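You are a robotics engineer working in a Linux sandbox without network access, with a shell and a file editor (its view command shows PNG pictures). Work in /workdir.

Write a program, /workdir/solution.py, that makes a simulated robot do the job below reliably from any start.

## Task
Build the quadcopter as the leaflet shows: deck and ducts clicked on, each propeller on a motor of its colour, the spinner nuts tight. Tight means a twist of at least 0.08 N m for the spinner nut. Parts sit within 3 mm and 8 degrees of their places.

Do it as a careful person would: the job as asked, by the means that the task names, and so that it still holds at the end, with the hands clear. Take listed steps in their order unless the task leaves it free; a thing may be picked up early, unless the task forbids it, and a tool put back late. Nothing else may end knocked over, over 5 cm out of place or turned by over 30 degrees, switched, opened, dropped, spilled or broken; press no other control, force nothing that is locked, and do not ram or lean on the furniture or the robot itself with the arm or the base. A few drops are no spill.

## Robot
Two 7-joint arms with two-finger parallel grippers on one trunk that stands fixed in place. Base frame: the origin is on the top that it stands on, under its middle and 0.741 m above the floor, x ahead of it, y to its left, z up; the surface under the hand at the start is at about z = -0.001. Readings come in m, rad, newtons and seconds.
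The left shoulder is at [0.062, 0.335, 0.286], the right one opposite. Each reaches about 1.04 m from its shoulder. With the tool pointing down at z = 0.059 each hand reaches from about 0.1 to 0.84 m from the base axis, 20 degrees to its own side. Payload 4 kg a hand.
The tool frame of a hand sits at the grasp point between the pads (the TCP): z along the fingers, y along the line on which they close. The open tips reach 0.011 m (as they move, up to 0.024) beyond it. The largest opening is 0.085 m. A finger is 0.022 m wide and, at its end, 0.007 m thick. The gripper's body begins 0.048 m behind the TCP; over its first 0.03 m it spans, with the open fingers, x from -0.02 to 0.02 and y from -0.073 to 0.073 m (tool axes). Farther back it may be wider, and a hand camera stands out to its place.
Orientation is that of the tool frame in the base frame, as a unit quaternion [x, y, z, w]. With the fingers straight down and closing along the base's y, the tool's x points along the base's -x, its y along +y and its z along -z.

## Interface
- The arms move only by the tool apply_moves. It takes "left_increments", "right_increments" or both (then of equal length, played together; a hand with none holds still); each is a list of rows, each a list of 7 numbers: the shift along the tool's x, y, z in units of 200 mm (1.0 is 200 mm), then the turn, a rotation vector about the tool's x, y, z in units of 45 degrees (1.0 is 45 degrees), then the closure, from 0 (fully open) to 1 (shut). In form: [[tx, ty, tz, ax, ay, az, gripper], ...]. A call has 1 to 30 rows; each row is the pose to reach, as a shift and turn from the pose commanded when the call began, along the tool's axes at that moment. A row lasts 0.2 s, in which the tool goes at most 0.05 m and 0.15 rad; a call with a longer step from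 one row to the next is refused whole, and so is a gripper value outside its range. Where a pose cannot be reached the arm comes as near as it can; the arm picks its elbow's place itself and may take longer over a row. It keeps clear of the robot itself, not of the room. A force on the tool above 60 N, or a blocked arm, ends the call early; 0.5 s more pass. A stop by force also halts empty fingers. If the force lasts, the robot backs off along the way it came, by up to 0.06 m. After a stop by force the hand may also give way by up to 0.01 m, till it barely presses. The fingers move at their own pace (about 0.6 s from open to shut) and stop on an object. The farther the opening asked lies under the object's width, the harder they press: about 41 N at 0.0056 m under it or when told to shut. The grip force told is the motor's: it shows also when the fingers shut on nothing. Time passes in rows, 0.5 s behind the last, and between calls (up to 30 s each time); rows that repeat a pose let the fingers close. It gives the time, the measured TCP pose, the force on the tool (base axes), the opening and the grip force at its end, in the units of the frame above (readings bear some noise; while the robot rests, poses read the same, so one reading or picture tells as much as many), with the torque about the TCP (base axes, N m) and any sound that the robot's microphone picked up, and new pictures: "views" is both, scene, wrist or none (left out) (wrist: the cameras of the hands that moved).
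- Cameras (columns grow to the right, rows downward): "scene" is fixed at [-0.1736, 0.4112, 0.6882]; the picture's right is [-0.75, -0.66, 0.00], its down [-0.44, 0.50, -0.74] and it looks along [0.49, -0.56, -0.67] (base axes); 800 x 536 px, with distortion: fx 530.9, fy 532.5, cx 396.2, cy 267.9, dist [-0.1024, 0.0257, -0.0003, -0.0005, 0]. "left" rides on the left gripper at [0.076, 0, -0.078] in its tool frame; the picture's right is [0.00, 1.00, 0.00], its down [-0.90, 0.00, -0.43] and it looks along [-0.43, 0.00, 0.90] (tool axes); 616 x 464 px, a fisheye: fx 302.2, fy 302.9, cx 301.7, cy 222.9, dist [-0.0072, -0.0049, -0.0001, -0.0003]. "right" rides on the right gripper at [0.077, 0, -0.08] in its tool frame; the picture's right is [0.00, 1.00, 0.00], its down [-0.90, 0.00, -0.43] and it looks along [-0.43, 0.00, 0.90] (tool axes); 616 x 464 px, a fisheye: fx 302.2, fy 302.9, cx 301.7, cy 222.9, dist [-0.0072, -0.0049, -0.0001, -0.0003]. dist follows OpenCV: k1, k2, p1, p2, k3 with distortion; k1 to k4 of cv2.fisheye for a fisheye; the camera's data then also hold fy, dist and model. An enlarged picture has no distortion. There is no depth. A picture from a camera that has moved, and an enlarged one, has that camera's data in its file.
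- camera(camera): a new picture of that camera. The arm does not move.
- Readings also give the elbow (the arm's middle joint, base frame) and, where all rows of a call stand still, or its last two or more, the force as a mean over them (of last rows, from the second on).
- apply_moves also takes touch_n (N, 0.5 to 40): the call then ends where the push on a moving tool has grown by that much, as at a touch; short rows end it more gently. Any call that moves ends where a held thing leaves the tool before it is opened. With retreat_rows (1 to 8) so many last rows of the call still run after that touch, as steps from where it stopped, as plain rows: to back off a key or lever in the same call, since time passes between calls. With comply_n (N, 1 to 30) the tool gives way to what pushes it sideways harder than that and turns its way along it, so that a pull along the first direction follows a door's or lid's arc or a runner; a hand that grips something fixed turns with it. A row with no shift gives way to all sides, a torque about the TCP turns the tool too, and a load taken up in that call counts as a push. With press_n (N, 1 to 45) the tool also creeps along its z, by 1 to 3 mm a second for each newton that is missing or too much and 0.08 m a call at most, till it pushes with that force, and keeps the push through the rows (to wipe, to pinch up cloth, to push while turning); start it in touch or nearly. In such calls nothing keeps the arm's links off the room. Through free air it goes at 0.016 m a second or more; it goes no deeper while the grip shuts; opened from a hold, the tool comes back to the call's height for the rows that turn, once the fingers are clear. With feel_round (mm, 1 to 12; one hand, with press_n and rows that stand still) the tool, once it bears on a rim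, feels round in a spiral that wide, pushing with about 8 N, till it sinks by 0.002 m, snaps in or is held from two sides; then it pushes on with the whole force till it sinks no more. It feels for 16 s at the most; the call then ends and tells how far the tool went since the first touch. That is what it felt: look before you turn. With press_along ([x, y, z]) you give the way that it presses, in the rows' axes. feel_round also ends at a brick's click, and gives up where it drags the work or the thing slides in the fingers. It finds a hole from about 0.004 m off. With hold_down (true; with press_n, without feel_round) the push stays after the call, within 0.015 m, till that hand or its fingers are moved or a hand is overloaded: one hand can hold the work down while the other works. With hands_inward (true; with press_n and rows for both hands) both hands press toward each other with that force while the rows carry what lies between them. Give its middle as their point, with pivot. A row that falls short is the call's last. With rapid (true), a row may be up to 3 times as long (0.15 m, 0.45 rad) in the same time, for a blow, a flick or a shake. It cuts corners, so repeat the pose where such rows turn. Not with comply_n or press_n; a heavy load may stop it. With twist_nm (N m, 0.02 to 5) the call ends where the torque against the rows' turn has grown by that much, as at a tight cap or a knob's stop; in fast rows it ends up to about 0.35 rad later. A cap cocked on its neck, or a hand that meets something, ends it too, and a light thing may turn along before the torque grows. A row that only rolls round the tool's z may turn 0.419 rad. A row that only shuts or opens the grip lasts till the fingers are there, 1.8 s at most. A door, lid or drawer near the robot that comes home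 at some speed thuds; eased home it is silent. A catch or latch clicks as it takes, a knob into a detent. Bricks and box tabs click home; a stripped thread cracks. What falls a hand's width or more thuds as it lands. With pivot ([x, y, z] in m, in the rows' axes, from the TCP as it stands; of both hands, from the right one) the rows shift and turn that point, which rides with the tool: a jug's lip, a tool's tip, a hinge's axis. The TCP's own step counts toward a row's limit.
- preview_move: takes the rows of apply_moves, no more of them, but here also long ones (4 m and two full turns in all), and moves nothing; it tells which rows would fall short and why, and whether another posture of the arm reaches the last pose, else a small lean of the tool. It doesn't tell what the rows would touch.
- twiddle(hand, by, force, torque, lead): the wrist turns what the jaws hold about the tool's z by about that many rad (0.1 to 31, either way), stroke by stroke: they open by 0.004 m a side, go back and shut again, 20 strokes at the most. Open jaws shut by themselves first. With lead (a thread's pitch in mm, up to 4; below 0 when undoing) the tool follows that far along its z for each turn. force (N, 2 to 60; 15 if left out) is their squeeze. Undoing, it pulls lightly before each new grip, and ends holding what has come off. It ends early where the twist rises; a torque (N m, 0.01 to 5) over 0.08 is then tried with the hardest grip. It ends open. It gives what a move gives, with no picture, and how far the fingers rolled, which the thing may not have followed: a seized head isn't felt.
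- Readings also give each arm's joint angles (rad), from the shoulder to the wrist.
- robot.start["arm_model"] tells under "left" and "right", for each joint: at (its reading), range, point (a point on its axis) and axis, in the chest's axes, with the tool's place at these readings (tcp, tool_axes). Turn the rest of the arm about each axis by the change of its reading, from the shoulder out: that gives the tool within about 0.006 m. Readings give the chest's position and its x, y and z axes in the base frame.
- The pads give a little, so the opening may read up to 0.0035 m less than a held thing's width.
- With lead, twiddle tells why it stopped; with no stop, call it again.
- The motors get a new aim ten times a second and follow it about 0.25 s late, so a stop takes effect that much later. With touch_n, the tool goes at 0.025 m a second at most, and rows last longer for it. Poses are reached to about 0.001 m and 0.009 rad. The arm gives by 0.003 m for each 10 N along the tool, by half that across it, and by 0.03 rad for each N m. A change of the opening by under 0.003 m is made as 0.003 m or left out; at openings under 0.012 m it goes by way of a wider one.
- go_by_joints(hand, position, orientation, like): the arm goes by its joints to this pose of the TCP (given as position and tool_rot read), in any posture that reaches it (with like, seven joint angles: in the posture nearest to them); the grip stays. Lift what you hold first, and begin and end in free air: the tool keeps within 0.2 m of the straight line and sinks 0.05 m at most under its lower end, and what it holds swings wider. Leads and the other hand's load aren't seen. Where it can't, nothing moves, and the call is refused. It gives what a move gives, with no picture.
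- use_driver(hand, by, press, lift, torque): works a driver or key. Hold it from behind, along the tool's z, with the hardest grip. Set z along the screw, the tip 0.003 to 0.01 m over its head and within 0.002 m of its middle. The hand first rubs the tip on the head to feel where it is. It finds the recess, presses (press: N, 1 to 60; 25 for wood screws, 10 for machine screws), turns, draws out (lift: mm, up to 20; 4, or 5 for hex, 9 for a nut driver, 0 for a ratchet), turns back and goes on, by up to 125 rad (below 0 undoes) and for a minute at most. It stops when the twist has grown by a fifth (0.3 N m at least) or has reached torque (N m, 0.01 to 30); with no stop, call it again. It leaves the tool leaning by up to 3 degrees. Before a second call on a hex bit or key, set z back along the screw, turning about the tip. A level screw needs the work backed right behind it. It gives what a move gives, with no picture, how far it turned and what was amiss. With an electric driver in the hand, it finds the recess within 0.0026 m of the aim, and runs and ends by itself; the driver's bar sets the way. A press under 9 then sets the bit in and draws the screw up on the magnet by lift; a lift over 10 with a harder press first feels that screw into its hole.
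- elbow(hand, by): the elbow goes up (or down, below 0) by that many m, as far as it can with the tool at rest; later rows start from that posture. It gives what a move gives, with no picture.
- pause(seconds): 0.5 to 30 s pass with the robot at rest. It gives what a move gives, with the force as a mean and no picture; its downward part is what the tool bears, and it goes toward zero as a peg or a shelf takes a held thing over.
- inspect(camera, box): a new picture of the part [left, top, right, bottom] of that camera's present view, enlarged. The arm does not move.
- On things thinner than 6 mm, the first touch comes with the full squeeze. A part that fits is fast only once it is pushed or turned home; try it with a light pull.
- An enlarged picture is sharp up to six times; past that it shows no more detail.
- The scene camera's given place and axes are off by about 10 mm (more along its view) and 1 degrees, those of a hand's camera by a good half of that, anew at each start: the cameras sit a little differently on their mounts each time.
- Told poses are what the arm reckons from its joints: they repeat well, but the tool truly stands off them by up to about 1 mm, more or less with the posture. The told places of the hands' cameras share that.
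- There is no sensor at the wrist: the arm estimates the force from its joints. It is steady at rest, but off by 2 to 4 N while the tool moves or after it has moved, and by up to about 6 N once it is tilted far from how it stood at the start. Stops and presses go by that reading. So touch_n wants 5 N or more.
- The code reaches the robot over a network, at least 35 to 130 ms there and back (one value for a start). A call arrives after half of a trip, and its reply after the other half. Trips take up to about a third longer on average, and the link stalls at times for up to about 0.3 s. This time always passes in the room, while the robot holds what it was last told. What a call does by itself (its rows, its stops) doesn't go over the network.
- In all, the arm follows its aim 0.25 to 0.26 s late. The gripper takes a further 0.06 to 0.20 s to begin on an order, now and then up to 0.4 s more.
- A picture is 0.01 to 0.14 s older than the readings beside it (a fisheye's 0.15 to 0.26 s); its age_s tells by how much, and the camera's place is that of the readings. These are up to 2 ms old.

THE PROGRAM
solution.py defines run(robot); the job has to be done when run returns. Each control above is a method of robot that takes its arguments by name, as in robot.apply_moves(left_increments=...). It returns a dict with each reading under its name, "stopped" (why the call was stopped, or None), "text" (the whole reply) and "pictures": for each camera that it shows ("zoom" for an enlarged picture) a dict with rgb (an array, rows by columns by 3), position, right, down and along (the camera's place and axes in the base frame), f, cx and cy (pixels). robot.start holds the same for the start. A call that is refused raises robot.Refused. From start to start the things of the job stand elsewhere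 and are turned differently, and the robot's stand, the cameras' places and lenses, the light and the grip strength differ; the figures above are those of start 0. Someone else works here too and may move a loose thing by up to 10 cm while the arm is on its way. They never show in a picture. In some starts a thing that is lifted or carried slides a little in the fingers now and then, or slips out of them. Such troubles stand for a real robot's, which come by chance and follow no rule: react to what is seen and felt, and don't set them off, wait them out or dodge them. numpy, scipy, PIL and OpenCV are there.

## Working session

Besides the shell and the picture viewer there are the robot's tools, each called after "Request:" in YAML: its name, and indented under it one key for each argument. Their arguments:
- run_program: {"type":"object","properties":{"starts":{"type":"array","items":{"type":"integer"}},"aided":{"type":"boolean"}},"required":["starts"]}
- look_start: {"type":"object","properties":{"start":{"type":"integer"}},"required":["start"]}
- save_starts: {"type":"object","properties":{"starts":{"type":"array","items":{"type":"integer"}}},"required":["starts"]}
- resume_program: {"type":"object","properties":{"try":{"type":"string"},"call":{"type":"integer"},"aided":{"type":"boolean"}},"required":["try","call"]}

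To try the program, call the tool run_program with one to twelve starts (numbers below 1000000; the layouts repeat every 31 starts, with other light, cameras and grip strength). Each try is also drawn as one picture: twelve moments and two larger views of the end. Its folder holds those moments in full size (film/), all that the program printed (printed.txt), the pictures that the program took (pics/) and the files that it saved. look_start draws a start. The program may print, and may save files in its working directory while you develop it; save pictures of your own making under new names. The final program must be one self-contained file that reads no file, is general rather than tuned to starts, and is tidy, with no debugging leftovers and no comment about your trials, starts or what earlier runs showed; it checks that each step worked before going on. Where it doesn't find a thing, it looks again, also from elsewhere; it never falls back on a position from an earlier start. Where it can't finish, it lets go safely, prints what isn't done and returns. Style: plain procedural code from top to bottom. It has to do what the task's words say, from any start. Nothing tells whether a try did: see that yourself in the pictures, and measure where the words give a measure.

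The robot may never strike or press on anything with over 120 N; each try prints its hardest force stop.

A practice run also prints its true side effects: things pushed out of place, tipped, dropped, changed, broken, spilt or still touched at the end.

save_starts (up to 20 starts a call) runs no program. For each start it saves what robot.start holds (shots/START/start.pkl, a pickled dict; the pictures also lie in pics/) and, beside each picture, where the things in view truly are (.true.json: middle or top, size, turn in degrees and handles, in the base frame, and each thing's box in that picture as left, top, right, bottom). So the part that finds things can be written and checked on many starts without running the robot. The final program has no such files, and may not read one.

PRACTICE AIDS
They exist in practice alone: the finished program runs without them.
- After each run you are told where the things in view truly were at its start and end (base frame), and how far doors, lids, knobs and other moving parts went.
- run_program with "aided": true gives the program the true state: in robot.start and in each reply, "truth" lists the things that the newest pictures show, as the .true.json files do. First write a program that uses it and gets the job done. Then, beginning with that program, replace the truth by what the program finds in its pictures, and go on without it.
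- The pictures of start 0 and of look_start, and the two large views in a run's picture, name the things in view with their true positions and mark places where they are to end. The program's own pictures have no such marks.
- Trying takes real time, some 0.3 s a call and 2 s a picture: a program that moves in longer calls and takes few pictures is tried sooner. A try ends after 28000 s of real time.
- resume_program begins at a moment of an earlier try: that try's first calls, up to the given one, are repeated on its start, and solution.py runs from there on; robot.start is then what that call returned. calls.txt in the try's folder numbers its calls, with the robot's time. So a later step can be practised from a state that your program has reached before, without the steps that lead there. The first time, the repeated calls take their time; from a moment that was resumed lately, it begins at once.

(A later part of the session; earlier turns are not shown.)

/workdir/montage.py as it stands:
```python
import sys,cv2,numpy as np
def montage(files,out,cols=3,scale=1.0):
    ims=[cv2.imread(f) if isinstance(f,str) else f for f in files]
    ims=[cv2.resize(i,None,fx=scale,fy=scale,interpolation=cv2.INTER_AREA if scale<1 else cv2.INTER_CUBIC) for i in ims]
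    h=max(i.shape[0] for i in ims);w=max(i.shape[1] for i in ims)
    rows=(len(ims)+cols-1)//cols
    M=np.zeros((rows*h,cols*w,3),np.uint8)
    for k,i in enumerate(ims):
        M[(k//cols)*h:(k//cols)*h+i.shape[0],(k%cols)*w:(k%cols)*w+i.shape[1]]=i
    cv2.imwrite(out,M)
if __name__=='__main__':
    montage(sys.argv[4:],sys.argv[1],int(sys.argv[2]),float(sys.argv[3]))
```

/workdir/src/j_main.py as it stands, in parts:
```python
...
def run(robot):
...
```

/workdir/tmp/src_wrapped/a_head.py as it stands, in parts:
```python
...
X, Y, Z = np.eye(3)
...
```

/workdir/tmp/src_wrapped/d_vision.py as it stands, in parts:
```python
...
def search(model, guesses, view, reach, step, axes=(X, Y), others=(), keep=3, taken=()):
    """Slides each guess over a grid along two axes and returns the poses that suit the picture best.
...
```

Request:
run_program:
  starts: [216,217,218,219,220,221,222,223,224,225,226,227]

```text
start 216: the program ran to its end; ended at 2326 s after 904 calls; force stops 0; side effects: none; picture: runs/050_start216/film.png
truly, at the start (base frame, m): quadcopter frame middle [0.355, -0.12, 0.014], turned -82.0 degrees; flight board middle [0.149, -0.173, -0.001], turned 176.0 degrees; small camera middle [0.583, -0.304, 0.006], turned -103.0 degrees; flight battery middle [0.386, -0.38, 0.006], turned 99.0 degrees; orange propeller middle [0.32, -0.28, 0.012], turned -85.0 degrees; green propeller middle [0.362, -0.276, 0.012], turned -85.0 degrees; green propeller middle [0.403, -0.272, 0.012], turned -85.0 degrees; orange propeller middle [0.445, -0.268, 0.012], turned -85.0 degrees; battery deck middle [0.176, -0.325, -0.001], turned -55.0 degrees; propeller duct middle [0.184, 0.19, 0.005], turned -80.0 degrees; propeller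 duct middle [0.301, 0.069, 0.005], turned -73.0 degrees; propeller duct middle [0.173, 0.031, 0.005], turned 36.0 degrees; propeller duct middle [0.401, 0.213, 0.005], turned -160.0 degrees; spinner nut middle [0.259, -0.31, 0.0], turned -87.0 degrees; spinner nut middle [0.472, -0.091, 0.0], turned -67.0 degrees; spinner nut middle [0.44, -0.363, 0.0], turned -4.0 degrees
truly, at the end (base frame, m): quadcopter frame middle [0.366, -0.095, 0.014], turned -86.0 degrees; flight board middle [0.37, -0.095, 0.015], turned -86.0 degrees; small camera middle [0.309, -0.098, 0.018], turned -86.0 degrees; flight battery middle [0.371, -0.094, 0.047], turned 94.0 degrees; orange propeller middle [0.311, -0.03, 0.023], turned 5.0 degrees; green propeller middle [0.321, -0.166, 0.023], turned 3.0 degrees; green propeller middle [0.411, -0.024, 0.023], turned 4.0 degrees; orange propeller middle [0.421, -0.159, 0.023], turned 4.0 degrees; battery deck middle [0.37, -0.095, 0.037], turned -86.0 degrees; propeller duct middle [0.411, -0.024, 0.017], turned 94.0 degrees; propeller duct middle [0.312, -0.03, 0.017], turned -176.0 degrees; propeller duct middle [0.321, -0.166, 0.017], turned 3.0 degrees; propeller duct middle [0.421, -0.159, 0.017], turned -87.0 degrees; spinner nut middle [0.411, -0.024, 0.038], turned 60.0 degrees; spinner nut middle [0.421, -0.159, 0.038], turned 131.0 degrees; spinner nut middle [0.312, -0.03, 0.038], turned -72.0 degrees
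The quadcopter is built.

start 217: the program ran to its end; ended at 2059 s after 771 calls; force stops 0; side effects: none; picture: runs/050_start217/film.png
truly, at the start (base frame, m): quadcopter frame middle [0.28, -0.137, 0.018], turned 176.0 degrees; flight board middle [0.466, -0.154, 0.003], turned -152.0 degrees; small camera middle [0.466, -0.422, 0.01], turned -12.0 degrees; flight battery middle [0.353, -0.458, 0.01], turned -156.0 degrees; orange propeller middle [0.403, -0.307, 0.017], turned -81.0 degrees; green propeller middle [0.444, -0.301, 0.017], turned -81.0 degrees; green propeller middle [0.486, -0.294, 0.017], turned -81.0 degrees; orange propeller middle [0.527, -0.288, 0.017], turned -81.0 degrees; battery deck middle [0.199, -0.378, 0.003], turned -95.0 degrees; propeller duct middle [0.176, 0.156, 0.01], turned -45.0 degrees; propeller duct middle [0.202, 0.025, 0.01], turned -161.0 degrees; propeller duct middle [0.454, 0.214, 0.01], turned 77.0 degrees; propeller duct middle [0.422, -0.008, 0.01], turned 6.0 degrees; spinner nut middle [0.511, -0.202, 0.005], turned 163.0 degrees; spinner nut middle [0.303, -0.331, 0.005], turned 11.0 degrees; spinner nut middle [0.504, -0.008, 0.005], turned -85.0 degrees
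truly, at the end (base frame, m): quadcopter frame middle [0.282, -0.134, 0.018], turned 170.0 degrees; flight board middle [0.282, -0.138, 0.019], turned 170.0 degrees; small camera middle [0.292, -0.077, 0.022], turned 170.0 degrees; flight battery middle [0.282, -0.138, 0.051], turned 171.0 degrees; orange propeller middle [0.207, -0.172, 0.028], turned 81.0 degrees; green propeller middle [0.341, -0.195, 0.028], turned 80.0 degrees; green propeller middle [0.224, -0.073, 0.028], turned -100.0 degrees; orange propeller middle [0.358, -0.096, 0.028], turned -100.0 degrees; battery deck middle [0.282, -0.138, 0.041], turned 171.0 degrees; propeller duct middle [0.224, -0.073, 0.022], turned 171.0 degrees; propeller duct middle [0.358, -0.096, 0.022], turned 80.0 degrees; propeller duct middle [0.207, -0.172, 0.022], turned 80.0 degrees; propeller duct middle [0.341, -0.194, 0.022], turned 171.0 degrees; spinner nut middle [0.358, -0.096, 0.043], turned -105.0 degrees; spinner nut middle [0.207, -0.172, 0.043], turned 141.0 degrees; spinner nut middle [0.341, -0.194, 0.043], turned -4.0 degrees
The quadcopter is built.

start 218: the program ran to its end; ended at 2177 s after 819 calls; force stops 0; side effects: none; picture: runs/050_start218/film.png
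truly, at the start (base frame, m): quadcopter frame middle [0.309, -0.173, 0.016], turned -101.0 degrees; flight board middle [0.22, -0.451, 0.001], turned -37.0 degrees; small camera middle [0.172, -0.363, 0.008], turned 23.0 degrees; flight battery middle [0.434, -0.469, 0.008], turned 161.0 degrees; orange propeller middle [0.259, -0.359, 0.014], turned -100.0 degrees; green propeller middle [0.3, -0.366, 0.014], turned -100.0 degrees; green propeller middle [0.341, -0.373, 0.014], turned -100.0 degrees; orange propeller middle [0.383, -0.38, 0.014], turned -100.0 degrees; battery deck middle [0.138, -0.188, 0.001], turned 123.0 degrees; propeller duct middle [0.148, -0.006, 0.007], turned 52.0 degrees; propeller duct middle [0.175, 0.174, 0.007], turned 44.0 degrees; propeller duct middle [0.515, 0.103, 0.007], turned 34.0 degrees; propeller duct middle [0.323, 0.026, 0.007], turned 4.0 degrees; spinner nut middle [0.334, -0.478, 0.002], turned -9.0 degrees; spinner nut middle [0.527, -0.476, 0.002], turned 146.0 degrees; spinner nut middle [0.283, -0.287, 0.002], turned -43.0 degrees
truly, at the end (base frame, m): quadcopter frame middle [0.312, -0.175, 0.016], turned -106.0 degrees; flight board middle [0.315, -0.176, 0.017], turned 73.0 degrees; small camera middle [0.257, -0.16, 0.02], turned -106.0 degrees; flight battery middle [0.316, -0.176, 0.049], turned 74.0 degrees; orange propeller middle [0.282, -0.097, 0.025], turned -16.0 degrees; green propeller middle [0.245, -0.227, 0.025], turned -16.0 degrees; green propeller middle [0.378, -0.123, 0.025], turned -16.0 degrees; orange propeller middle [0.341, -0.254, 0.025], turned -16.0 degrees; battery deck middle [0.315, -0.176, 0.039], turned 74.0 degrees; propeller duct middle [0.282, -0.096, 0.019], turned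 75.0 degrees; propeller duct middle [0.341, -0.254, 0.019], turned 74.0 degrees; propeller duct middle [0.378, -0.123, 0.019], turned -15.0 degrees; propeller duct middle [0.245, -0.227, 0.019], turned 75.0 degrees; spinner nut middle [0.245, -0.227, 0.04], turned -104.0 degrees; spinner nut middle [0.378, -0.123, 0.04], turned 32.0 degrees; spinner nut middle [0.341, -0.254, 0.04], turned 101.0 degrees
The quadcopter is built.

start 219: the program ran to its end; ended at 2141 s after 805 calls; force stops 0; side effects: none; picture: runs/050_start219/film.png
truly, at the start (base frame, m): quadcopter frame middle [0.322, -0.07, 0.021], turned -86.0 degrees; flight board middle [0.189, 0.0, 0.006], turned 155.0 degrees; small camera middle [0.51, -0.112, 0.013], turned 6.0 degrees; flight battery middle [0.058, -0.211, 0.013], turned -111.0 degrees; orange propeller middle [0.296, -0.266, 0.019], turned -88.0 degrees; green propeller middle [0.338, -0.265, 0.019], turned -88.0 degrees; green propeller middle [0.38, -0.263, 0.019], turned -88.0 degrees; orange propeller middle [0.422, -0.262, 0.019], turned -88.0 degrees; battery deck middle [0.308, -0.354, 0.006], turned -85.0 degrees; propeller duct middle [0.332, 0.235, 0.012], turned -10.0 degrees; propeller duct middle [0.324, 0.095, 0.012], turned 112.0 degrees; propeller duct middle [0.564, 0.259, 0.012], turned -100.0 degrees; propeller duct middle [0.448, 0.091, 0.012], turned -102.0 degrees; spinner nut middle [0.474, -0.065, 0.007], turned 28.0 degrees; spinner nut middle [0.487, -0.001, 0.007], turned -19.0 degrees; spinner nut middle [0.421, -0.076, 0.007], turned 12.0 degrees
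truly, at the end (base frame, m): quadcopter frame middle [0.32, -0.07, 0.021], turned -92.0 degrees; flight board middle [0.325, -0.071, 0.022], turned 87.0 degrees; small camera middle [0.263, -0.067, 0.025], turned -93.0 degrees; flight battery middle [0.325, -0.071, 0.054], turned 88.0 degrees; orange propeller middle [0.368, -0.14, 0.03], turned 177.0 degrees; green propeller middle [0.373, -0.004, 0.03], turned 178.0 degrees; green propeller middle [0.268, -0.136, 0.03], turned -2.0 degrees; orange propeller middle [0.273, 0.0, 0.03], turned -2.0 degrees; battery deck middle [0.324, -0.07, 0.044], turned -92.0 degrees; propeller duct middle [0.368, -0.14, 0.025], turned 87.0 degrees; propeller duct middle [0.268, -0.136, 0.025], turned -178.0 degrees; propeller duct middle [0.273, 0.0, 0.025], turned 177.0 degrees; propeller duct middle [0.373, -0.004, 0.025], turned 178.0 degrees; spinner nut middle [0.268, -0.136, 0.045], turned 149.0 degrees; spinner nut middle [0.373, -0.004, 0.045], turned 180.0 degrees; spinner nut middle [0.368, -0.14, 0.045], turned 180.0 degrees
The quadcopter is built.

start 220: the program ran to its end; ended at 2272 s after 841 calls; force stops 0; side effects: none; picture: runs/050_start220/film.png
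truly, at the start (base frame, m): quadcopter frame middle [0.38, -0.046, 0.013], turned -69.0 degrees; flight board middle [0.188, -0.117, -0.002], turned -122.0 degrees; small camera middle [0.521, -0.058, 0.005], turned -96.0 degrees; flight battery middle [0.506, -0.285, 0.005], turned 19.0 degrees; orange propeller middle [0.381, -0.21, 0.011], turned -78.0 degrees; green propeller middle [0.422, -0.201, 0.011], turned -78.0 degrees; green propeller middle [0.463, -0.192, 0.011], turned -78.0 degrees; orange propeller middle [0.504, -0.183, 0.011], turned -78.0 degrees; battery deck middle [0.319, -0.342, -0.002], turned -125.0 degrees; propeller duct middle [0.219, 0.255, 0.004], turned 180.0 degrees; propeller duct middle [0.2, -0.011, 0.004], turned -72.0 degrees; propeller duct middle [0.572, 0.268, 0.004], turned 46.0 degrees; propeller duct middle [0.323, 0.126, 0.004], turned -65.0 degrees; spinner nut middle [0.172, -0.235, -0.001], turned 71.0 degrees; spinner nut middle [0.5, 0.056, -0.001], turned 81.0 degrees; spinner nut middle [0.703, -0.289, -0.001], turned -51.0 degrees
truly, at the end (base frame, m): quadcopter frame middle [0.358, -0.039, 0.013], turned -73.0 degrees; flight board middle [0.362, -0.038, 0.014], turned -73.0 degrees; small camera middle [0.303, -0.056, 0.017], turned -73.0 degrees; flight battery middle [0.362, -0.037, 0.046], turned -73.0 degrees; orange propeller middle [0.425, -0.089, 0.022], turned -163.0 degrees; green propeller middle [0.386, 0.041, 0.022], turned -163.0 degrees; green propeller middle [0.33, -0.119, 0.022], turned 17.0 degrees; orange propeller middle [0.29, 0.011, 0.022], turned 16.0 degrees; battery deck middle [0.362, -0.038, 0.036], turned 107.0 degrees; propeller duct middle [0.386, 0.041, 0.016], turned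 17.0 degrees; propeller duct middle [0.33, -0.119, 0.016], turned 17.0 degrees; propeller duct middle [0.29, 0.011, 0.016], turned 17.0 degrees; propeller duct middle [0.425, -0.089, 0.016], turned 17.0 degrees; spinner nut middle [0.386, 0.041, 0.037], turned -125.0 degrees; spinner nut middle [0.29, 0.011, 0.037], turned 58.0 degrees; spinner nut middle [0.33, -0.119, 0.037], turned 163.0 degrees
The quadcopter is built.

start 221: the program ran to its end; ended at 2167 s after 809 calls; force stops 0; side effects: none; picture: runs/050_start221/film.png
truly, at the start (base frame, m): quadcopter frame middle [0.424, -0.365, 0.017], turned -86.0 degrees; flight board middle [0.475, -0.692, 0.002], turned -126.0 degrees; small camera middle [0.131, -0.477, 0.009], turned 94.0 degrees; flight battery middle [0.135, -0.648, 0.009], turned 125.0 degrees; orange propeller middle [0.357, -0.592, 0.015], turned -83.0 degrees; green propeller middle [0.399, -0.586, 0.015], turned -83.0 degrees; green propeller middle [0.441, -0.581, 0.015], turned -83.0 degrees; orange propeller middle [0.482, -0.575, 0.015], turned -83.0 degrees; battery deck middle [0.303, -0.487, 0.002], turned 102.0 degrees; propeller duct middle [0.239, -0.116, 0.009], turned -67.0 degrees; propeller duct middle [0.182, -0.308, 0.009], turned 12.0 degrees; propeller duct middle [0.508, -0.037, 0.009], turned -102.0 degrees; propeller duct middle [0.374, -0.198, 0.009], turned -167.0 degrees; spinner nut middle [0.31, -0.698, 0.003], turned -69.0 degrees; spinner nut middle [0.466, -0.483, 0.003], turned 178.0 degrees; spinner nut middle [0.286, -0.375, 0.003], turned 130.0 degrees
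truly, at the end (base frame, m): quadcopter frame middle [0.402, -0.355, 0.017], turned -95.0 degrees; flight board middle [0.406, -0.355, 0.018], turned 85.0 degrees; small camera middle [0.345, -0.35, 0.021], turned -95.0 degrees; flight battery middle [0.406, -0.356, 0.05], turned -96.0 degrees; orange propeller middle [0.445, -0.427, 0.026], turned 176.0 degrees; green propeller middle [0.458, -0.292, 0.026], turned -6.0 degrees; green propeller middle [0.346, -0.418, 0.026], turned -5.0 degrees; orange propeller middle [0.358, -0.283, 0.026], turned -5.0 degrees; battery deck middle [0.406, -0.356, 0.04], turned 85.0 degrees; propeller duct middle [0.346, -0.418, 0.021], turned -95.0 degrees; propeller duct middle [0.445, -0.427, 0.021], turned 84.0 degrees; propeller duct middle [0.458, -0.292, 0.021], turned 85.0 degrees; propeller duct middle [0.358, -0.283, 0.021], turned 175.0 degrees; spinner nut middle [0.358, -0.283, 0.042], turned 177.0 degrees; spinner nut middle [0.445, -0.427, 0.042], turned 26.0 degrees; spinner nut middle [0.458, -0.292, 0.042], turned 58.0 degrees
The quadcopter is built.

start 222: the program ran to its end; ended at 2304 s after 902 calls; force stops 0; side effects: none; picture: runs/050_start222/film.png
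truly, at the start (base frame, m): quadcopter frame middle [0.323, -0.305, 0.013], turned -97.0 degrees; flight board middle [0.18, -0.342, -0.002], turned -73.0 degrees; small camera middle [0.237, -0.563, 0.005], turned -101.0 degrees; flight battery middle [0.404, -0.582, 0.005], turned 99.0 degrees; orange propeller middle [0.235, -0.454, 0.011], turned -103.0 degrees; green propeller middle [0.275, -0.463, 0.011], turned -103.0 degrees; green propeller middle [0.316, -0.473, 0.011], turned -103.0 degrees; orange propeller middle [0.357, -0.483, 0.011], turned -103.0 degrees; battery deck middle [0.064, -0.477, -0.002], turned -27.0 degrees; propeller duct middle [0.333, 0.021, 0.004], turned -99.0 degrees; propeller duct middle [0.108, -0.145, 0.004], turned 178.0 degrees; propeller duct middle [0.438, -0.071, 0.004], turned 22.0 degrees; propeller duct middle [0.259, -0.099, 0.004], turned 51.0 degrees; spinner nut middle [0.073, -0.405, -0.001], turned -5.0 degrees; spinner nut middle [0.168, -0.282, -0.001], turned -53.0 degrees; spinner nut middle [0.433, -0.33, -0.001], turned -100.0 degrees
truly, at the end (base frame, m): quadcopter frame middle [0.32, -0.258, 0.013], turned -103.0 degrees; flight board middle [0.325, -0.259, 0.014], turned 78.0 degrees; small camera middle [0.265, -0.245, 0.017], turned -103.0 degrees; flight battery middle [0.325, -0.259, 0.046], turned 77.0 degrees; orange propeller middle [0.287, -0.18, 0.022], turned -12.0 degrees; green propeller middle [0.257, -0.313, 0.022], turned 169.0 degrees; green propeller middle [0.384, -0.202, 0.022], turned 167.0 degrees; orange propeller middle [0.355, -0.335, 0.022], turned -13.0 degrees; battery deck middle [0.324, -0.259, 0.036], turned -103.0 degrees; propeller duct middle [0.384, -0.202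, 0.017], turned 167.0 degrees; propeller duct middle [0.354, -0.335, 0.017], turned 77.0 degrees; propeller duct middle [0.257, -0.313, 0.017], turned 78.0 degrees; propeller duct middle [0.287, -0.18, 0.017], turned 77.0 degrees; spinner nut middle [0.287, -0.18, 0.037], turned 135.0 degrees; spinner nut middle [0.384, -0.202, 0.037], turned -147.0 degrees; spinner nut middle [0.354, -0.335, 0.037], turned 136.0 degrees
The quadcopter is built.

start 223: the program ran to its end; ended at 2117 s after 782 calls; force stops 0; side effects: none; picture: runs/050_start223/film.png
truly, at the start (base frame, m): quadcopter frame middle [0.205, -0.092, 0.018], turned 40.0 degrees; flight board middle [0.295, -0.466, 0.003], turned -177.0 degrees; small camera middle [0.315, -0.241, 0.01], turned -160.0 degrees; flight battery middle [0.154, -0.382, 0.01], turned 42.0 degrees; orange propeller middle [0.327, -0.354, 0.017], turned -83.0 degrees; green propeller middle [0.368, -0.348, 0.017], turned -83.0 degrees; green propeller middle [0.41, -0.343, 0.017], turned -83.0 degrees; orange propeller middle [0.452, -0.338, 0.017], turned -83.0 degrees; battery deck middle [0.645, -0.35, 0.003], turned -111.0 degrees; propeller duct middle [0.229, 0.145, 0.01], turned 106.0 degrees; propeller duct middle [0.454, -0.199, 0.01], turned -71.0 degrees; propeller duct middle [0.425, 0.209, 0.01], turned 88.0 degrees; propeller duct middle [0.416, 0.069, 0.01], turned 26.0 degrees; spinner nut middle [0.413, -0.117, 0.004], turned 77.0 degrees; spinner nut middle [0.516, -0.341, 0.004], turned 106.0 degrees; spinner nut middle [0.222, -0.223, 0.004], turned 59.0 degrees
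truly, at the end (base frame, m): quadcopter frame middle [0.237, -0.075, 0.018], turned 57.0 degrees; flight board middle [0.234, -0.073, 0.019], turned -123.0 degrees; small camera middle [0.285, -0.107, 0.022], turned 57.0 degrees; flight battery middle [0.234, -0.073, 0.051], turned -123.0 degrees; orange propeller middle [0.242, -0.159, 0.028], turned 148.0 degrees; green propeller middle [0.158, -0.105, 0.028], turned -32.0 degrees; green propeller middle [0.316, -0.046, 0.028], turned 147.0 degrees; orange propeller middle [0.233, 0.009, 0.028], turned -34.0 degrees; battery deck middle [0.234, -0.073, 0.041], turned -123.0 degrees; propeller duct middle [0.316, -0.046, 0.022], turned -123.0 degrees; propeller duct middle [0.158, -0.105, 0.022], turned -33.0 degrees; propeller duct middle [0.242, -0.159, 0.022], turned 146.0 degrees; propeller duct middle [0.233, 0.009, 0.022], turned -33.0 degrees; spinner nut middle [0.316, -0.046, 0.043], turned 131.0 degrees; spinner nut middle [0.242, -0.159, 0.043], turned 89.0 degrees; spinner nut middle [0.158, -0.105, 0.043], turned -63.0 degrees
The quadcopter is built.

start 224: the program ran to its end; ended at 2220 s after 864 calls; force stops 0; side effects: none; picture: runs/050_start224/film.png
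truly, at the start (base frame, m): quadcopter frame middle [0.271, -0.513, 0.014], turned -97.0 degrees; flight board middle [0.157, -0.437, -0.001], turned 44.0 degrees; small camera middle [0.195, -0.631, 0.006], turned 84.0 degrees; flight battery middle [0.052, -0.654, 0.006], turned -18.0 degrees; orange propeller middle [0.236, -0.723, 0.013], turned -92.0 degrees; green propeller middle [0.278, -0.724, 0.013], turned -92.0 degrees; green propeller middle [0.32, -0.725, 0.013], turned -92.0 degrees; orange propeller middle [0.362, -0.726, 0.013], turned -92.0 degrees; battery deck middle [0.096, -0.518, -0.001], turned 45.0 degrees; propeller duct middle [0.257, -0.198, 0.006], turned 78.0 degrees; propeller duct middle [0.221, -0.324, 0.006], turned 36.0 degrees; propeller duct middle [0.489, -0.287, 0.006], turned 8.0 degrees; propeller duct middle [0.355, -0.345, 0.006], turned -110.0 degrees; spinner nut middle [0.404, -0.588, 0.001], turned -128.0 degrees; spinner nut middle [0.398, -0.513, 0.001], turned 96.0 degrees; spinner nut middle [0.147, -0.736, 0.001], turned -78.0 degrees
truly, at the end (base frame, m): quadcopter frame middle [0.34, -0.534, 0.014], turned -103.0 degrees; flight board middle [0.344, -0.535, 0.015], turned 77.0 degrees; small camera middle [0.283, -0.521, 0.018], turned -103.0 degrees; flight battery middle [0.344, -0.536, 0.048], turned 77.0 degrees; orange propeller middle [0.373, -0.612, 0.024], turned 165.0 degrees; green propeller middle [0.404, -0.479, 0.024], turned 166.0 degrees; green propeller middle [0.276, -0.589, 0.024], turned -13.0 degrees; orange propeller middle [0.306, -0.457, 0.024], turned -13.0 degrees; battery deck middle [0.343, -0.535, 0.038], turned 77.0 degrees; propeller duct middle [0.306, -0.457, 0.018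], turned 77.0 degrees; propeller duct middle [0.275, -0.589, 0.018], turned -13.0 degrees; propeller duct middle [0.373, -0.612, 0.018], turned 77.0 degrees; propeller duct middle [0.404, -0.479, 0.018], turned 167.0 degrees; spinner nut middle [0.404, -0.479, 0.039], turned 103.0 degrees; spinner nut middle [0.373, -0.612, 0.039], turned 8.0 degrees; spinner nut middle [0.275, -0.589, 0.039], turned 101.0 degrees
The quadcopter is built.

start 225: the program ran to its end; ended at 2029 s after 727 calls; force stops 0; side effects: none; picture: runs/050_start225/film.png
truly, at the start (base frame, m): quadcopter frame middle [0.388, 0.01, 0.016], turned -75.0 degrees; flight board middle [0.544, -0.273, 0.001], turned -19.0 degrees; small camera middle [0.183, -0.093, 0.008], turned -52.0 degrees; flight battery middle [0.126, -0.174, 0.008], turned -49.0 degrees; orange propeller middle [0.312, -0.221, 0.014], turned -78.0 degrees; green propeller middle [0.353, -0.212, 0.014], turned -78.0 degrees; green propeller middle [0.394, -0.203, 0.014], turned -78.0 degrees; orange propeller middle [0.435, -0.194, 0.014], turned -78.0 degrees; battery deck middle [0.168, -0.012, 0.001], turned -102.0 degrees; propeller duct middle [0.205, 0.253, 0.007], turned -102.0 degrees; propeller duct middle [0.152, 0.099, 0.007], turned -23.0 degrees; propeller duct middle [0.444, 0.299, 0.007], turned 18.0 degrees; propeller duct middle [0.364, 0.168, 0.007], turned -77.0 degrees; spinner nut middle [0.384, -0.122, 0.002], turned -1.0 degrees; spinner nut middle [0.267, -0.046, 0.002], turned 150.0 degrees; spinner nut middle [0.252, -0.113, 0.002], turned 77.0 degrees
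truly, at the end (base frame, m): quadcopter frame middle [0.39, 0.014, 0.016], turned -78.0 degrees; flight board middle [0.394, 0.015, 0.017], turned -78.0 degrees; small camera middle [0.334, 0.003, 0.02], turned -79.0 degrees; flight battery middle [0.394, 0.015, 0.049], turned 102.0 degrees; orange propeller middle [0.453, -0.042, 0.025], turned -166.0 degrees; green propeller middle [0.425, 0.091, 0.025], turned -168.0 degrees; green propeller middle [0.355, -0.062, 0.025], turned 12.0 degrees; orange propeller middle [0.327, 0.071, 0.025], turned 12.0 degrees; battery deck middle [0.394, 0.015, 0.039], turned -78.0 degrees; propeller duct middle [0.327, 0.071, 0.019], turned -168.0 degrees; propeller duct middle [0.355, -0.063, 0.019], turned -78.0 degrees; propeller duct middle [0.453, -0.042, 0.019], turned -168.0 degrees; propeller duct middle [0.425, 0.091, 0.019], turned -167.0 degrees; spinner nut middle [0.453, -0.042, 0.04], turned -71.0 degrees; spinner nut middle [0.425, 0.091, 0.04], turned -177.0 degrees; spinner nut middle [0.327, 0.071, 0.04], turned -39.0 degrees
The quadcopter is built.

start 226: the program ran to its end; ended at 2076 s after 757 calls; force stops 0; side effects: none; picture: runs/050_start226/film.png
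truly, at the start (base frame, m): quadcopter frame middle [0.36, -0.213, 0.016], turned 8.0 degrees; flight board middle [0.176, -0.202, 0.001], turned 91.0 degrees; small camera middle [0.347, -0.464, 0.008], turned 137.0 degrees; flight battery middle [0.582, -0.517, 0.008], turned -91.0 degrees; orange propeller middle [0.404, -0.384, 0.015], turned -94.0 degrees; green propeller middle [0.445, -0.387, 0.015], turned -94.0 degrees; green propeller middle [0.487, -0.39, 0.015], turned -94.0 degrees; orange propeller middle [0.529, -0.392, 0.015], turned -94.0 degrees; battery deck middle [0.125, -0.462, 0.001], turned 44.0 degrees; propeller duct middle [0.214, -0.084, 0.008], turned 147.0 degrees; propeller duct middle [0.204, -0.342, 0.008], turned -84.0 degrees; propeller duct middle [0.41, 0.068, 0.008], turned -71.0 degrees; propeller duct middle [0.423, -0.048, 0.008], turned 0.0 degrees; spinner nut middle [0.493, -0.236, 0.003], turned 85.0 degrees; spinner nut middle [0.284, -0.374, 0.003], turned -140.0 degrees; spinner nut middle [0.293, -0.451, 0.003], turned 76.0 degrees
truly, at the end (base frame, m): quadcopter frame middle [0.361, -0.21, 0.016], turned 3.0 degrees; flight board middle [0.361, -0.206, 0.017], turned -177.0 degrees; small camera middle [0.364, -0.267, 0.02], turned 2.0 degrees; flight battery middle [0.361, -0.206, 0.05], turned -177.0 degrees; orange propeller middle [0.296, -0.263, 0.026], turned 93.0 degrees; green propeller middle [0.291, -0.163, 0.026], turned -87.0 degrees; green propeller middle [0.432, -0.256, 0.026], turned 93.0 degrees; orange propeller middle [0.427, -0.156, 0.026], turned -87.0 degrees; battery deck middle [0.361, -0.206, 0.04], turned -177.0 degrees; propeller duct middle [0.296, -0.263, 0.02], turned -87.0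 degrees; propeller duct middle [0.432, -0.256, 0.02], turned 93.0 degrees; propeller duct middle [0.291, -0.163, 0.02], turned -87.0 degrees; propeller duct middle [0.427, -0.156, 0.02], turned -177.0 degrees; spinner nut middle [0.427, -0.156, 0.041], turned -169.0 degrees; spinner nut middle [0.296, -0.263, 0.041], turned -59.0 degrees; spinner nut middle [0.291, -0.163, 0.041], turned 42.0 degrees
The quadcopter is built.

start 227: the program ran to its end; ended at 2042 s after 784 calls; force stops 0; side effects: none; picture: runs/050_start227/film.png
truly, at the start (base frame, m): quadcopter frame middle [0.36, -0.112, 0.012], turned -78.0 degrees; flight board middle [0.142, -0.251, -0.003], turned 75.0 degrees; small camera middle [0.322, -0.438, 0.004], turned 31.0 degrees; flight battery middle [0.432, 0.037, 0.004], turned -152.0 degrees; orange propeller middle [0.398, -0.275, 0.011], turned -94.0 degrees; green propeller middle [0.44, -0.279, 0.011], turned -94.0 degrees; green propeller middle [0.482, -0.282, 0.011], turned -94.0 degrees; orange propeller middle [0.524, -0.285, 0.011], turned -94.0 degrees; battery deck middle [0.192, -0.395, -0.003], turned -78.0 degrees; propeller duct middle [0.254, 0.189, 0.004], turned 19.0 degrees; propeller duct middle [0.295, 0.065, 0.004], turned 21.0 degrees; propeller duct middle [0.138, -0.006, 0.004], turned 73.0 degrees; propeller duct middle [0.165, -0.142, 0.004], turned 44.0 degrees; spinner nut middle [0.406, 0.112, -0.002], turned -142.0 degrees; spinner nut middle [0.338, -0.341, -0.002], turned -172.0 degrees; spinner nut middle [0.494, -0.053, -0.002], turned 15.0 degrees
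truly, at the end (base frame, m): quadcopter frame middle [0.357, -0.108, 0.012], turned -87.0 degrees; flight board middle [0.361, -0.108, 0.013], turned -87.0 degrees; small camera middle [0.3, -0.11, 0.016], turned -87.0 degrees; flight battery middle [0.362, -0.107, 0.045], turned 92.0 degrees; orange propeller middle [0.304, -0.042, 0.022], turned -177.0 degrees; green propeller middle [0.404, -0.038, 0.022], turned 4.0 degrees; green propeller middle [0.311, -0.178, 0.022], turned -180.0 degrees; orange propeller middle [0.41, -0.173, 0.022], turned -178.0 degrees; battery deck middle [0.361, -0.107, 0.035], turned -87.0 degrees; propeller duct middle [0.31, -0.178, 0.016], turned -88.0 degrees; propeller duct middle [0.41, -0.173, 0.016], turned 92.0 degrees; propeller duct middle [0.304, -0.042, 0.016], turned 2.0 degrees; propeller duct middle [0.404, -0.038, 0.016], turned 3.0 degrees; spinner nut middle [0.41, -0.173, 0.037], turned 32.0 degrees; spinner nut middle [0.404, -0.038, 0.037], turned 52.0 degrees; spinner nut middle [0.31, -0.178, 0.037], turned -83.0 degrees
The quadcopter is built.
```

```bash
cd /workdir; cp solution.py solution_050.py; cmp solution.py runs/050_start216/solution.py && echo same; head -5 runs/050_start216/calls.txt | cut -c1-260; grep -m3 twiddle runs/050_start216/calls.txt | cut -c1-300; ls runs/050_start216 runs/050_start216/film; for d in runs/050_start*; do echo "$d twiddles $(grep -c twiddle $d/calls.txt) torque $(grep -c 'torque asked' $d/calls.txt) left $(grep -c 'left the tool' $d/calls.txt) thud $(grep -c thud $d/calls.txt)"; done
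```

```text
same
1 1.8 s apply_moves
2 2.8 s apply_moves
3 10.4 s go_by_joints
4 20.0 s go_by_joints
5 20.0 s camera
655 1197.4 s twiddle
656 1256.0 s twiddle
657 1307.5 s twiddle
runs/050_start216:
calls.txt
film
film.png
pics
printed.txt
solution.py

runs/050_start216/film:
00_0s.png
01_59s.png
02_115s.png
03_203s.png
04_330s.png
05_505s.png
06_773s.png
07_962s.png
08_1197s.png
09_1527s.png
10_1915s.png
11_2326s.png
runs/050_start216 twiddles 12 torque 0 left 0 thud 0
runs/050_start217 twiddles 12 torque 0 left 0 thud 0
runs/050_start218 twiddles 12 torque 0 left 0 thud 0
runs/050_start219 twiddles 12 torque 0 left 0 thud 0
runs/050_start220 twiddles 12 torque 0 left 0 thud 0
runs/050_start221 twiddles 12 torque 0 left 0 thud 0
runs/050_start222 twiddles 12 torque 0 left 0 thud 0
runs/050_start223 twiddles 12 torque 0 left 0 thud 0
runs/050_start224 twiddles 12 torque 0 left 0 thud 0
runs/050_start225 twiddles 12 torque 0 left 0 thud 0
runs/050_start226 twiddles 12 torque 0 left 0 thud 0
runs/050_start227 twiddles 12 torque 0 left 0 thud 0
```

```bash
cd /workdir && python3 - <<'E'
import glob,subprocess
fs=[]
for d in sorted(glob.glob('runs/050_start*')):
    z=sorted(glob.glob(d+'/pics/*_zoom.png')); fs.append(z[-2])
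subprocess.run(['python3','montage.py','tmp/m.png','4','0.62',*fs])
ab={'apply_moves':'m','go_by_joints':'J','inspect':'i','camera':'C','twiddle':'T','pause':'p','preview_move':'v'}
def events(d):
    L=[l.split() for l in open(d+'/calls.txt')]; s=''.join(ab[l[3]] for l in L)
    import re
    first=re.search(r'imim',s).start(); out=[]; last=-99
    for k in range(first,len(s)):
        if s[k]=='C':
            if 'imim' in s[max(last,0):k] or last<0: out.append((k+1,L[k][1],s[k-10:k+1]))
            last=k
    return out
for d in sorted(glob.glob('runs/049_start*'))+sorted(glob.glob('runs/050_start*')):
    extra=''
    if '049' in d: extra='LOG lost: %d'%open(d+'/log.txt').read().count(' lost back')
    print(d[5:],extra,events(d))
E
```

```text
049_start1009 LOG lost: 0 [(748, '1920.7', 'JJmJJJmmmmC')]
049_start1040 LOG lost: 1 [(214, '398.1', 'mJJimiiJJmC'), (708, '1444.1', 'mmmmJmJJJmC'), (877, '2192.4', 'miimJJmmmmC')]
049_start1071 LOG lost: 0 [(818, '2052.2', 'iimJJJmmmmC')]
049_start1091 LOG lost: 0 [(411, '758.2', 'iimJJJiiJmC')]
049_start118 LOG lost: 0 [(372, '644.8', 'iimJJJiiJmC')]
049_start53 LOG lost: 0 []
049_start54 LOG lost: 0 []
049_start55 LOG lost: 0 [(296, '539.3', 'miimJJiiJmC')]
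049_start57 LOG lost: 0 []
049_start58 LOG lost: 1 [(133, '268.9', 'imimmmmmJmC')]
049_start90 LOG lost: 1 [(692, '1779.6', 'JimJJJmmmmC'), (708, '1820.8', 'mimmmmJmJmC')]
049_start91 LOG lost: 0 []
050_start216  [(572, '969.4', 'imimmmmmJmC'), (699, '1398.2', 'immmmJJmJmC')]
050_start217  [(663, '1527.3', 'imimmmmmJmC')]
050_start218  [(737, '1830.9', 'JJmJJJmmmmC')]
050_start219  [(281, '471.2', 'miimJJiiJmC'), (632, '1276.5', 'immmmJJmJmC')]
050_start220  [(163, '306.0', 'immmmJJmJmC'), (691, '1733.1', 'iJmJJJmmmmC')]
050_start221  []
050_start222  [(662, '1329.1', 'mmmmmmmmJmC')]
050_start223  [(678, '1582.6', 'immmmJJmJmC')]
050_start224  [(143, '298.9', 'mJJJimiiJmC'), (700, '1555.9', 'miimJJiiJmC')]
050_start225  [(653, '1702.5', 'iJmJJJmmmmC')]
050_start226  []
050_start227  [(375, '646.6', 'miiJmJiiJmC')]
```

View /workdir/tmp/m.png

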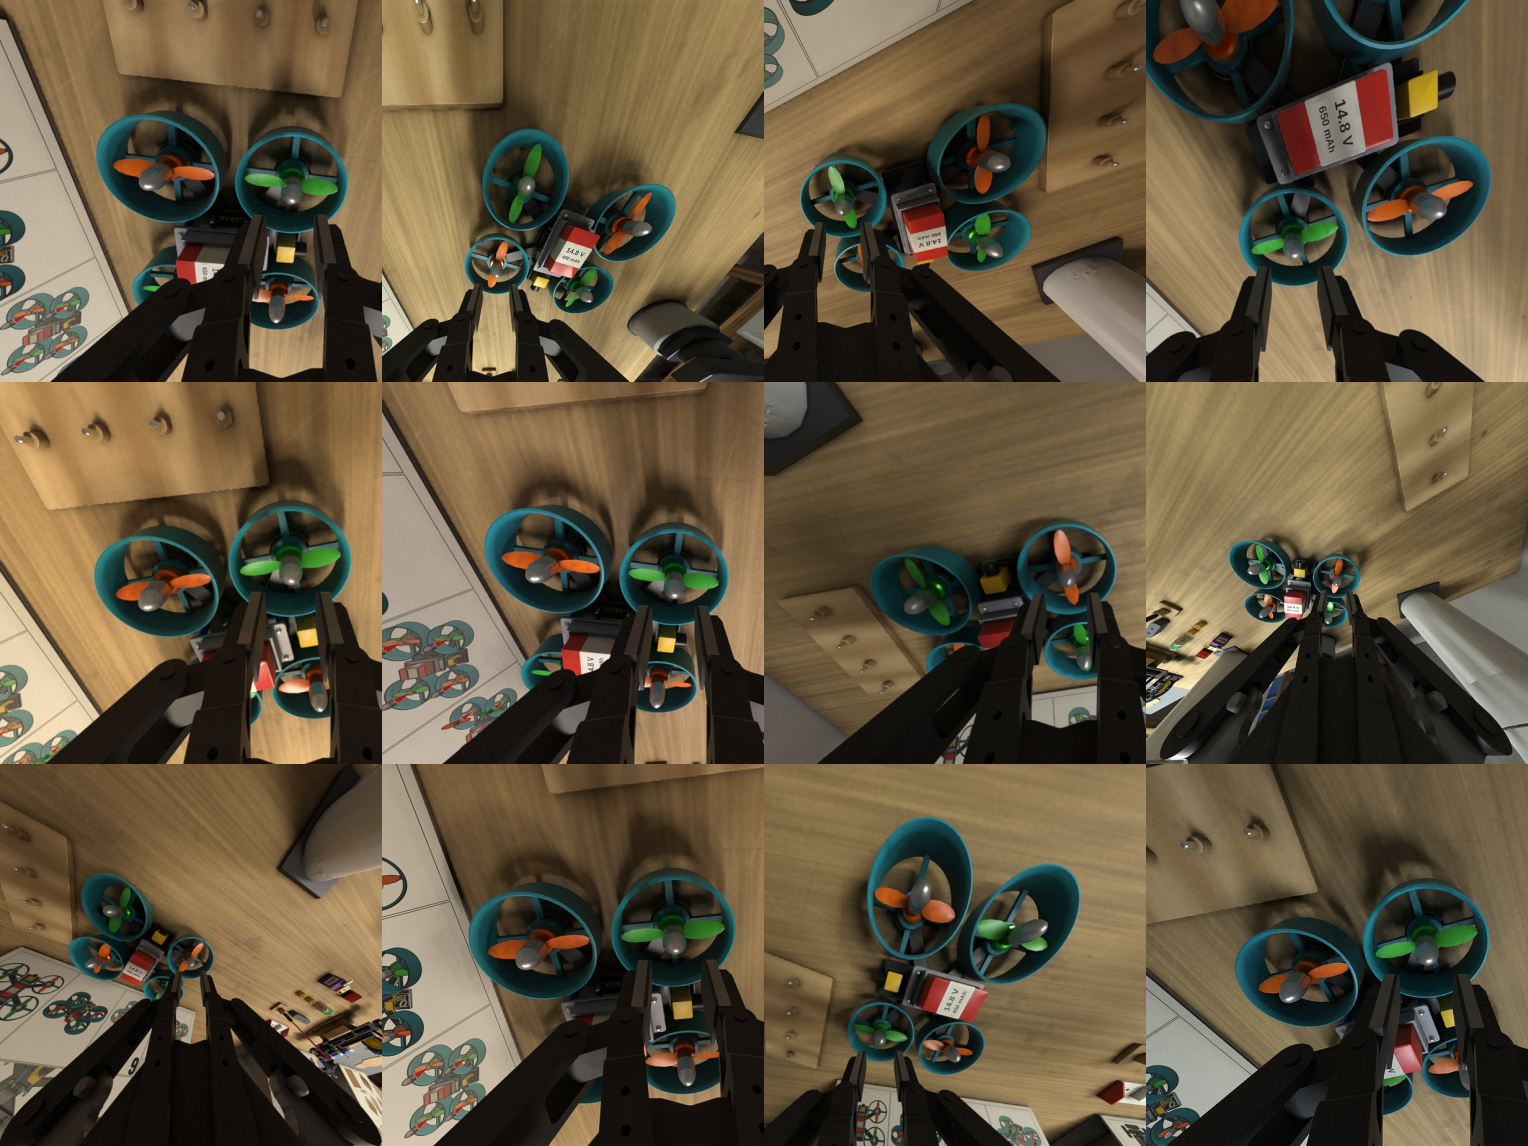

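```bash
cd /workdir && ls runs/050_start216/pics | grep png | tail -4; python3 - <<'E'
import glob,re,cv2,numpy as np
ab={'apply_moves':'m','go_by_joints':'J','inspect':'i','camera':'C','twiddle':'T','pause':'p','preview_move':'v'}
def tile(f,text,n):
    im=cv2.resize((255*(cv2.imread(f)/255.)**.7).astype(np.uint8),(n,n),interpolation=cv2.INTER_AREA)
    cv2.putText(im,text,(3,14),0,.45,(0,0,0),3); cv2.putText(im,text,(3,14),0,.45,(255,255,255),1); return im
def sheet(ts,c,name):
    ts=ts+[np.zeros_like(ts[0])]*(-len(ts)%c); cv2.imwrite(name,np.vstack([np.hstack(ts[k:k+c]) for k in range(0,len(ts),c)]))
nuts=[]; ev=[]
for d in sorted(glob.glob('runs/050_start*')):
    s=''.join(ab[l.split()[3]] for l in open(d+'/calls.txt')); Z=sorted(glob.glob(d+'/pics/*_zoom.png'))
    assert len(Z)==s.count('i'),(d,len(Z),s.count('i'))
    for m in re.finditer('T+m+ii',s): nuts.append(tile(Z[s[:m.end()].count('i')-1],d[-3:],180))
    first=re.search('imim',s).start(); last=-99
    for k in range(first,len(s)):
        if s[k]=='C':
            if (last<0 or 'imim' in s[last:k]) and s[k-4:k]!='mmmm':
                n=s[:k].count('i'); ev+=[tile(Z[n-1],f'{d[-3:]} #{k+1} before {s[k-8:k]}',240),tile(Z[n],'after',240)]
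            last=k
print(len(nuts),len(ev)//2); sheet(nuts,8,'tmp/nuts.png'); sheet(ev,6,'tmp/ev.png')
E
```

```text
960_zoom.png
961_zoom.png
968_zoom.png
969_zoom.png
48 11
```

View /workdir/tmp/nuts.png

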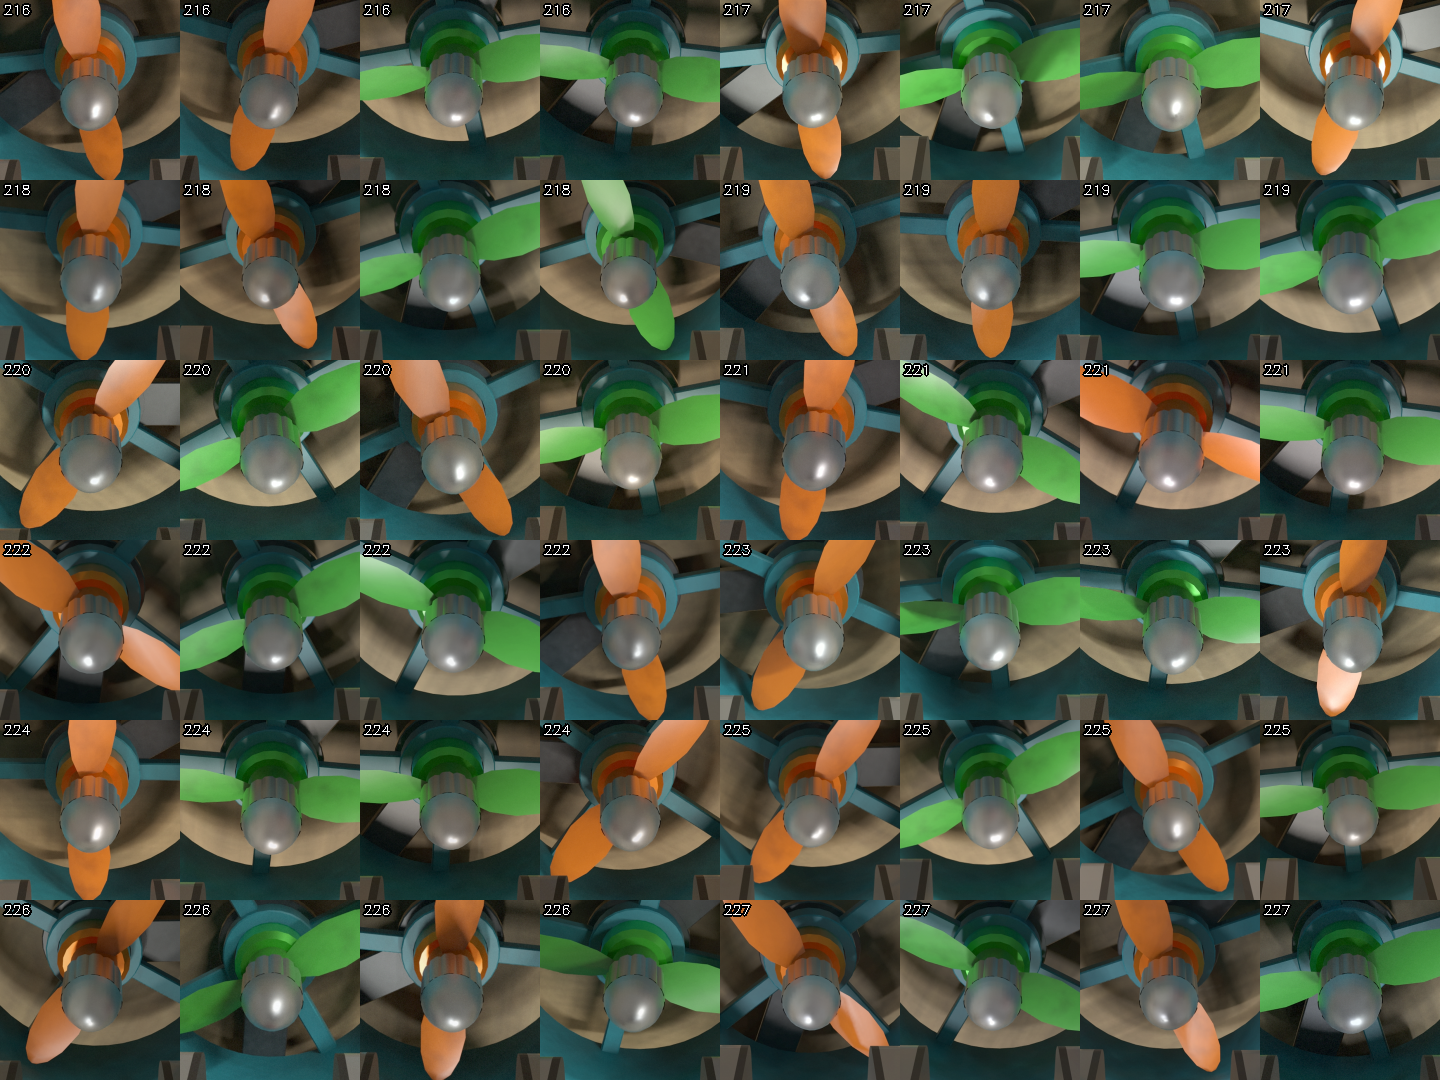

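View /workdir/tmp/ev.png

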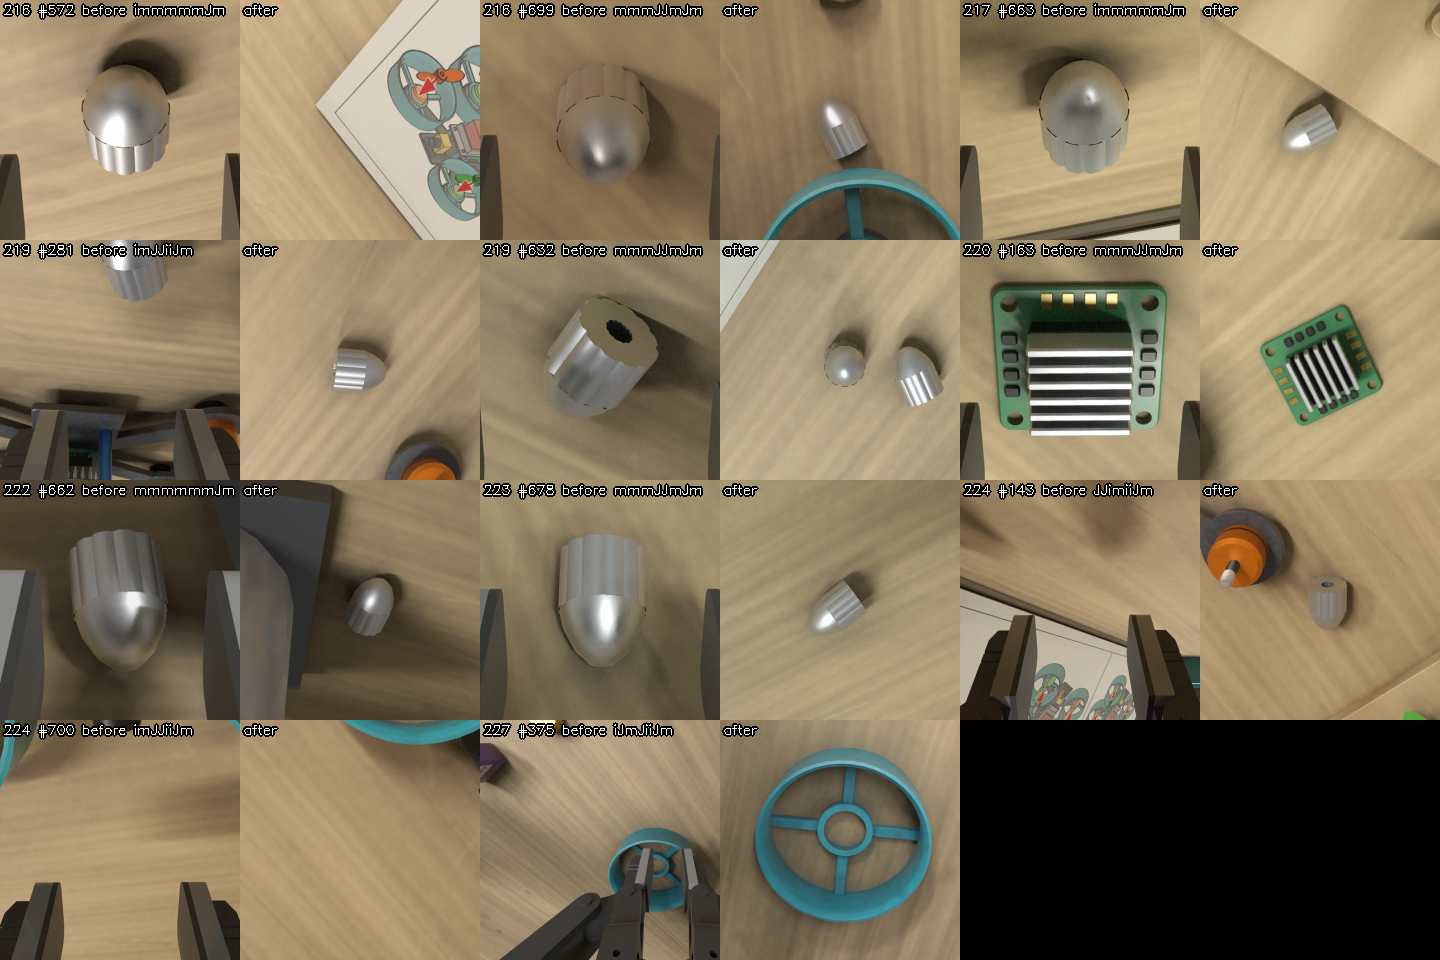

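```bash
cd /workdir; cmp solution.py solution_050.py && echo unchanged
```

```text
unchanged
```

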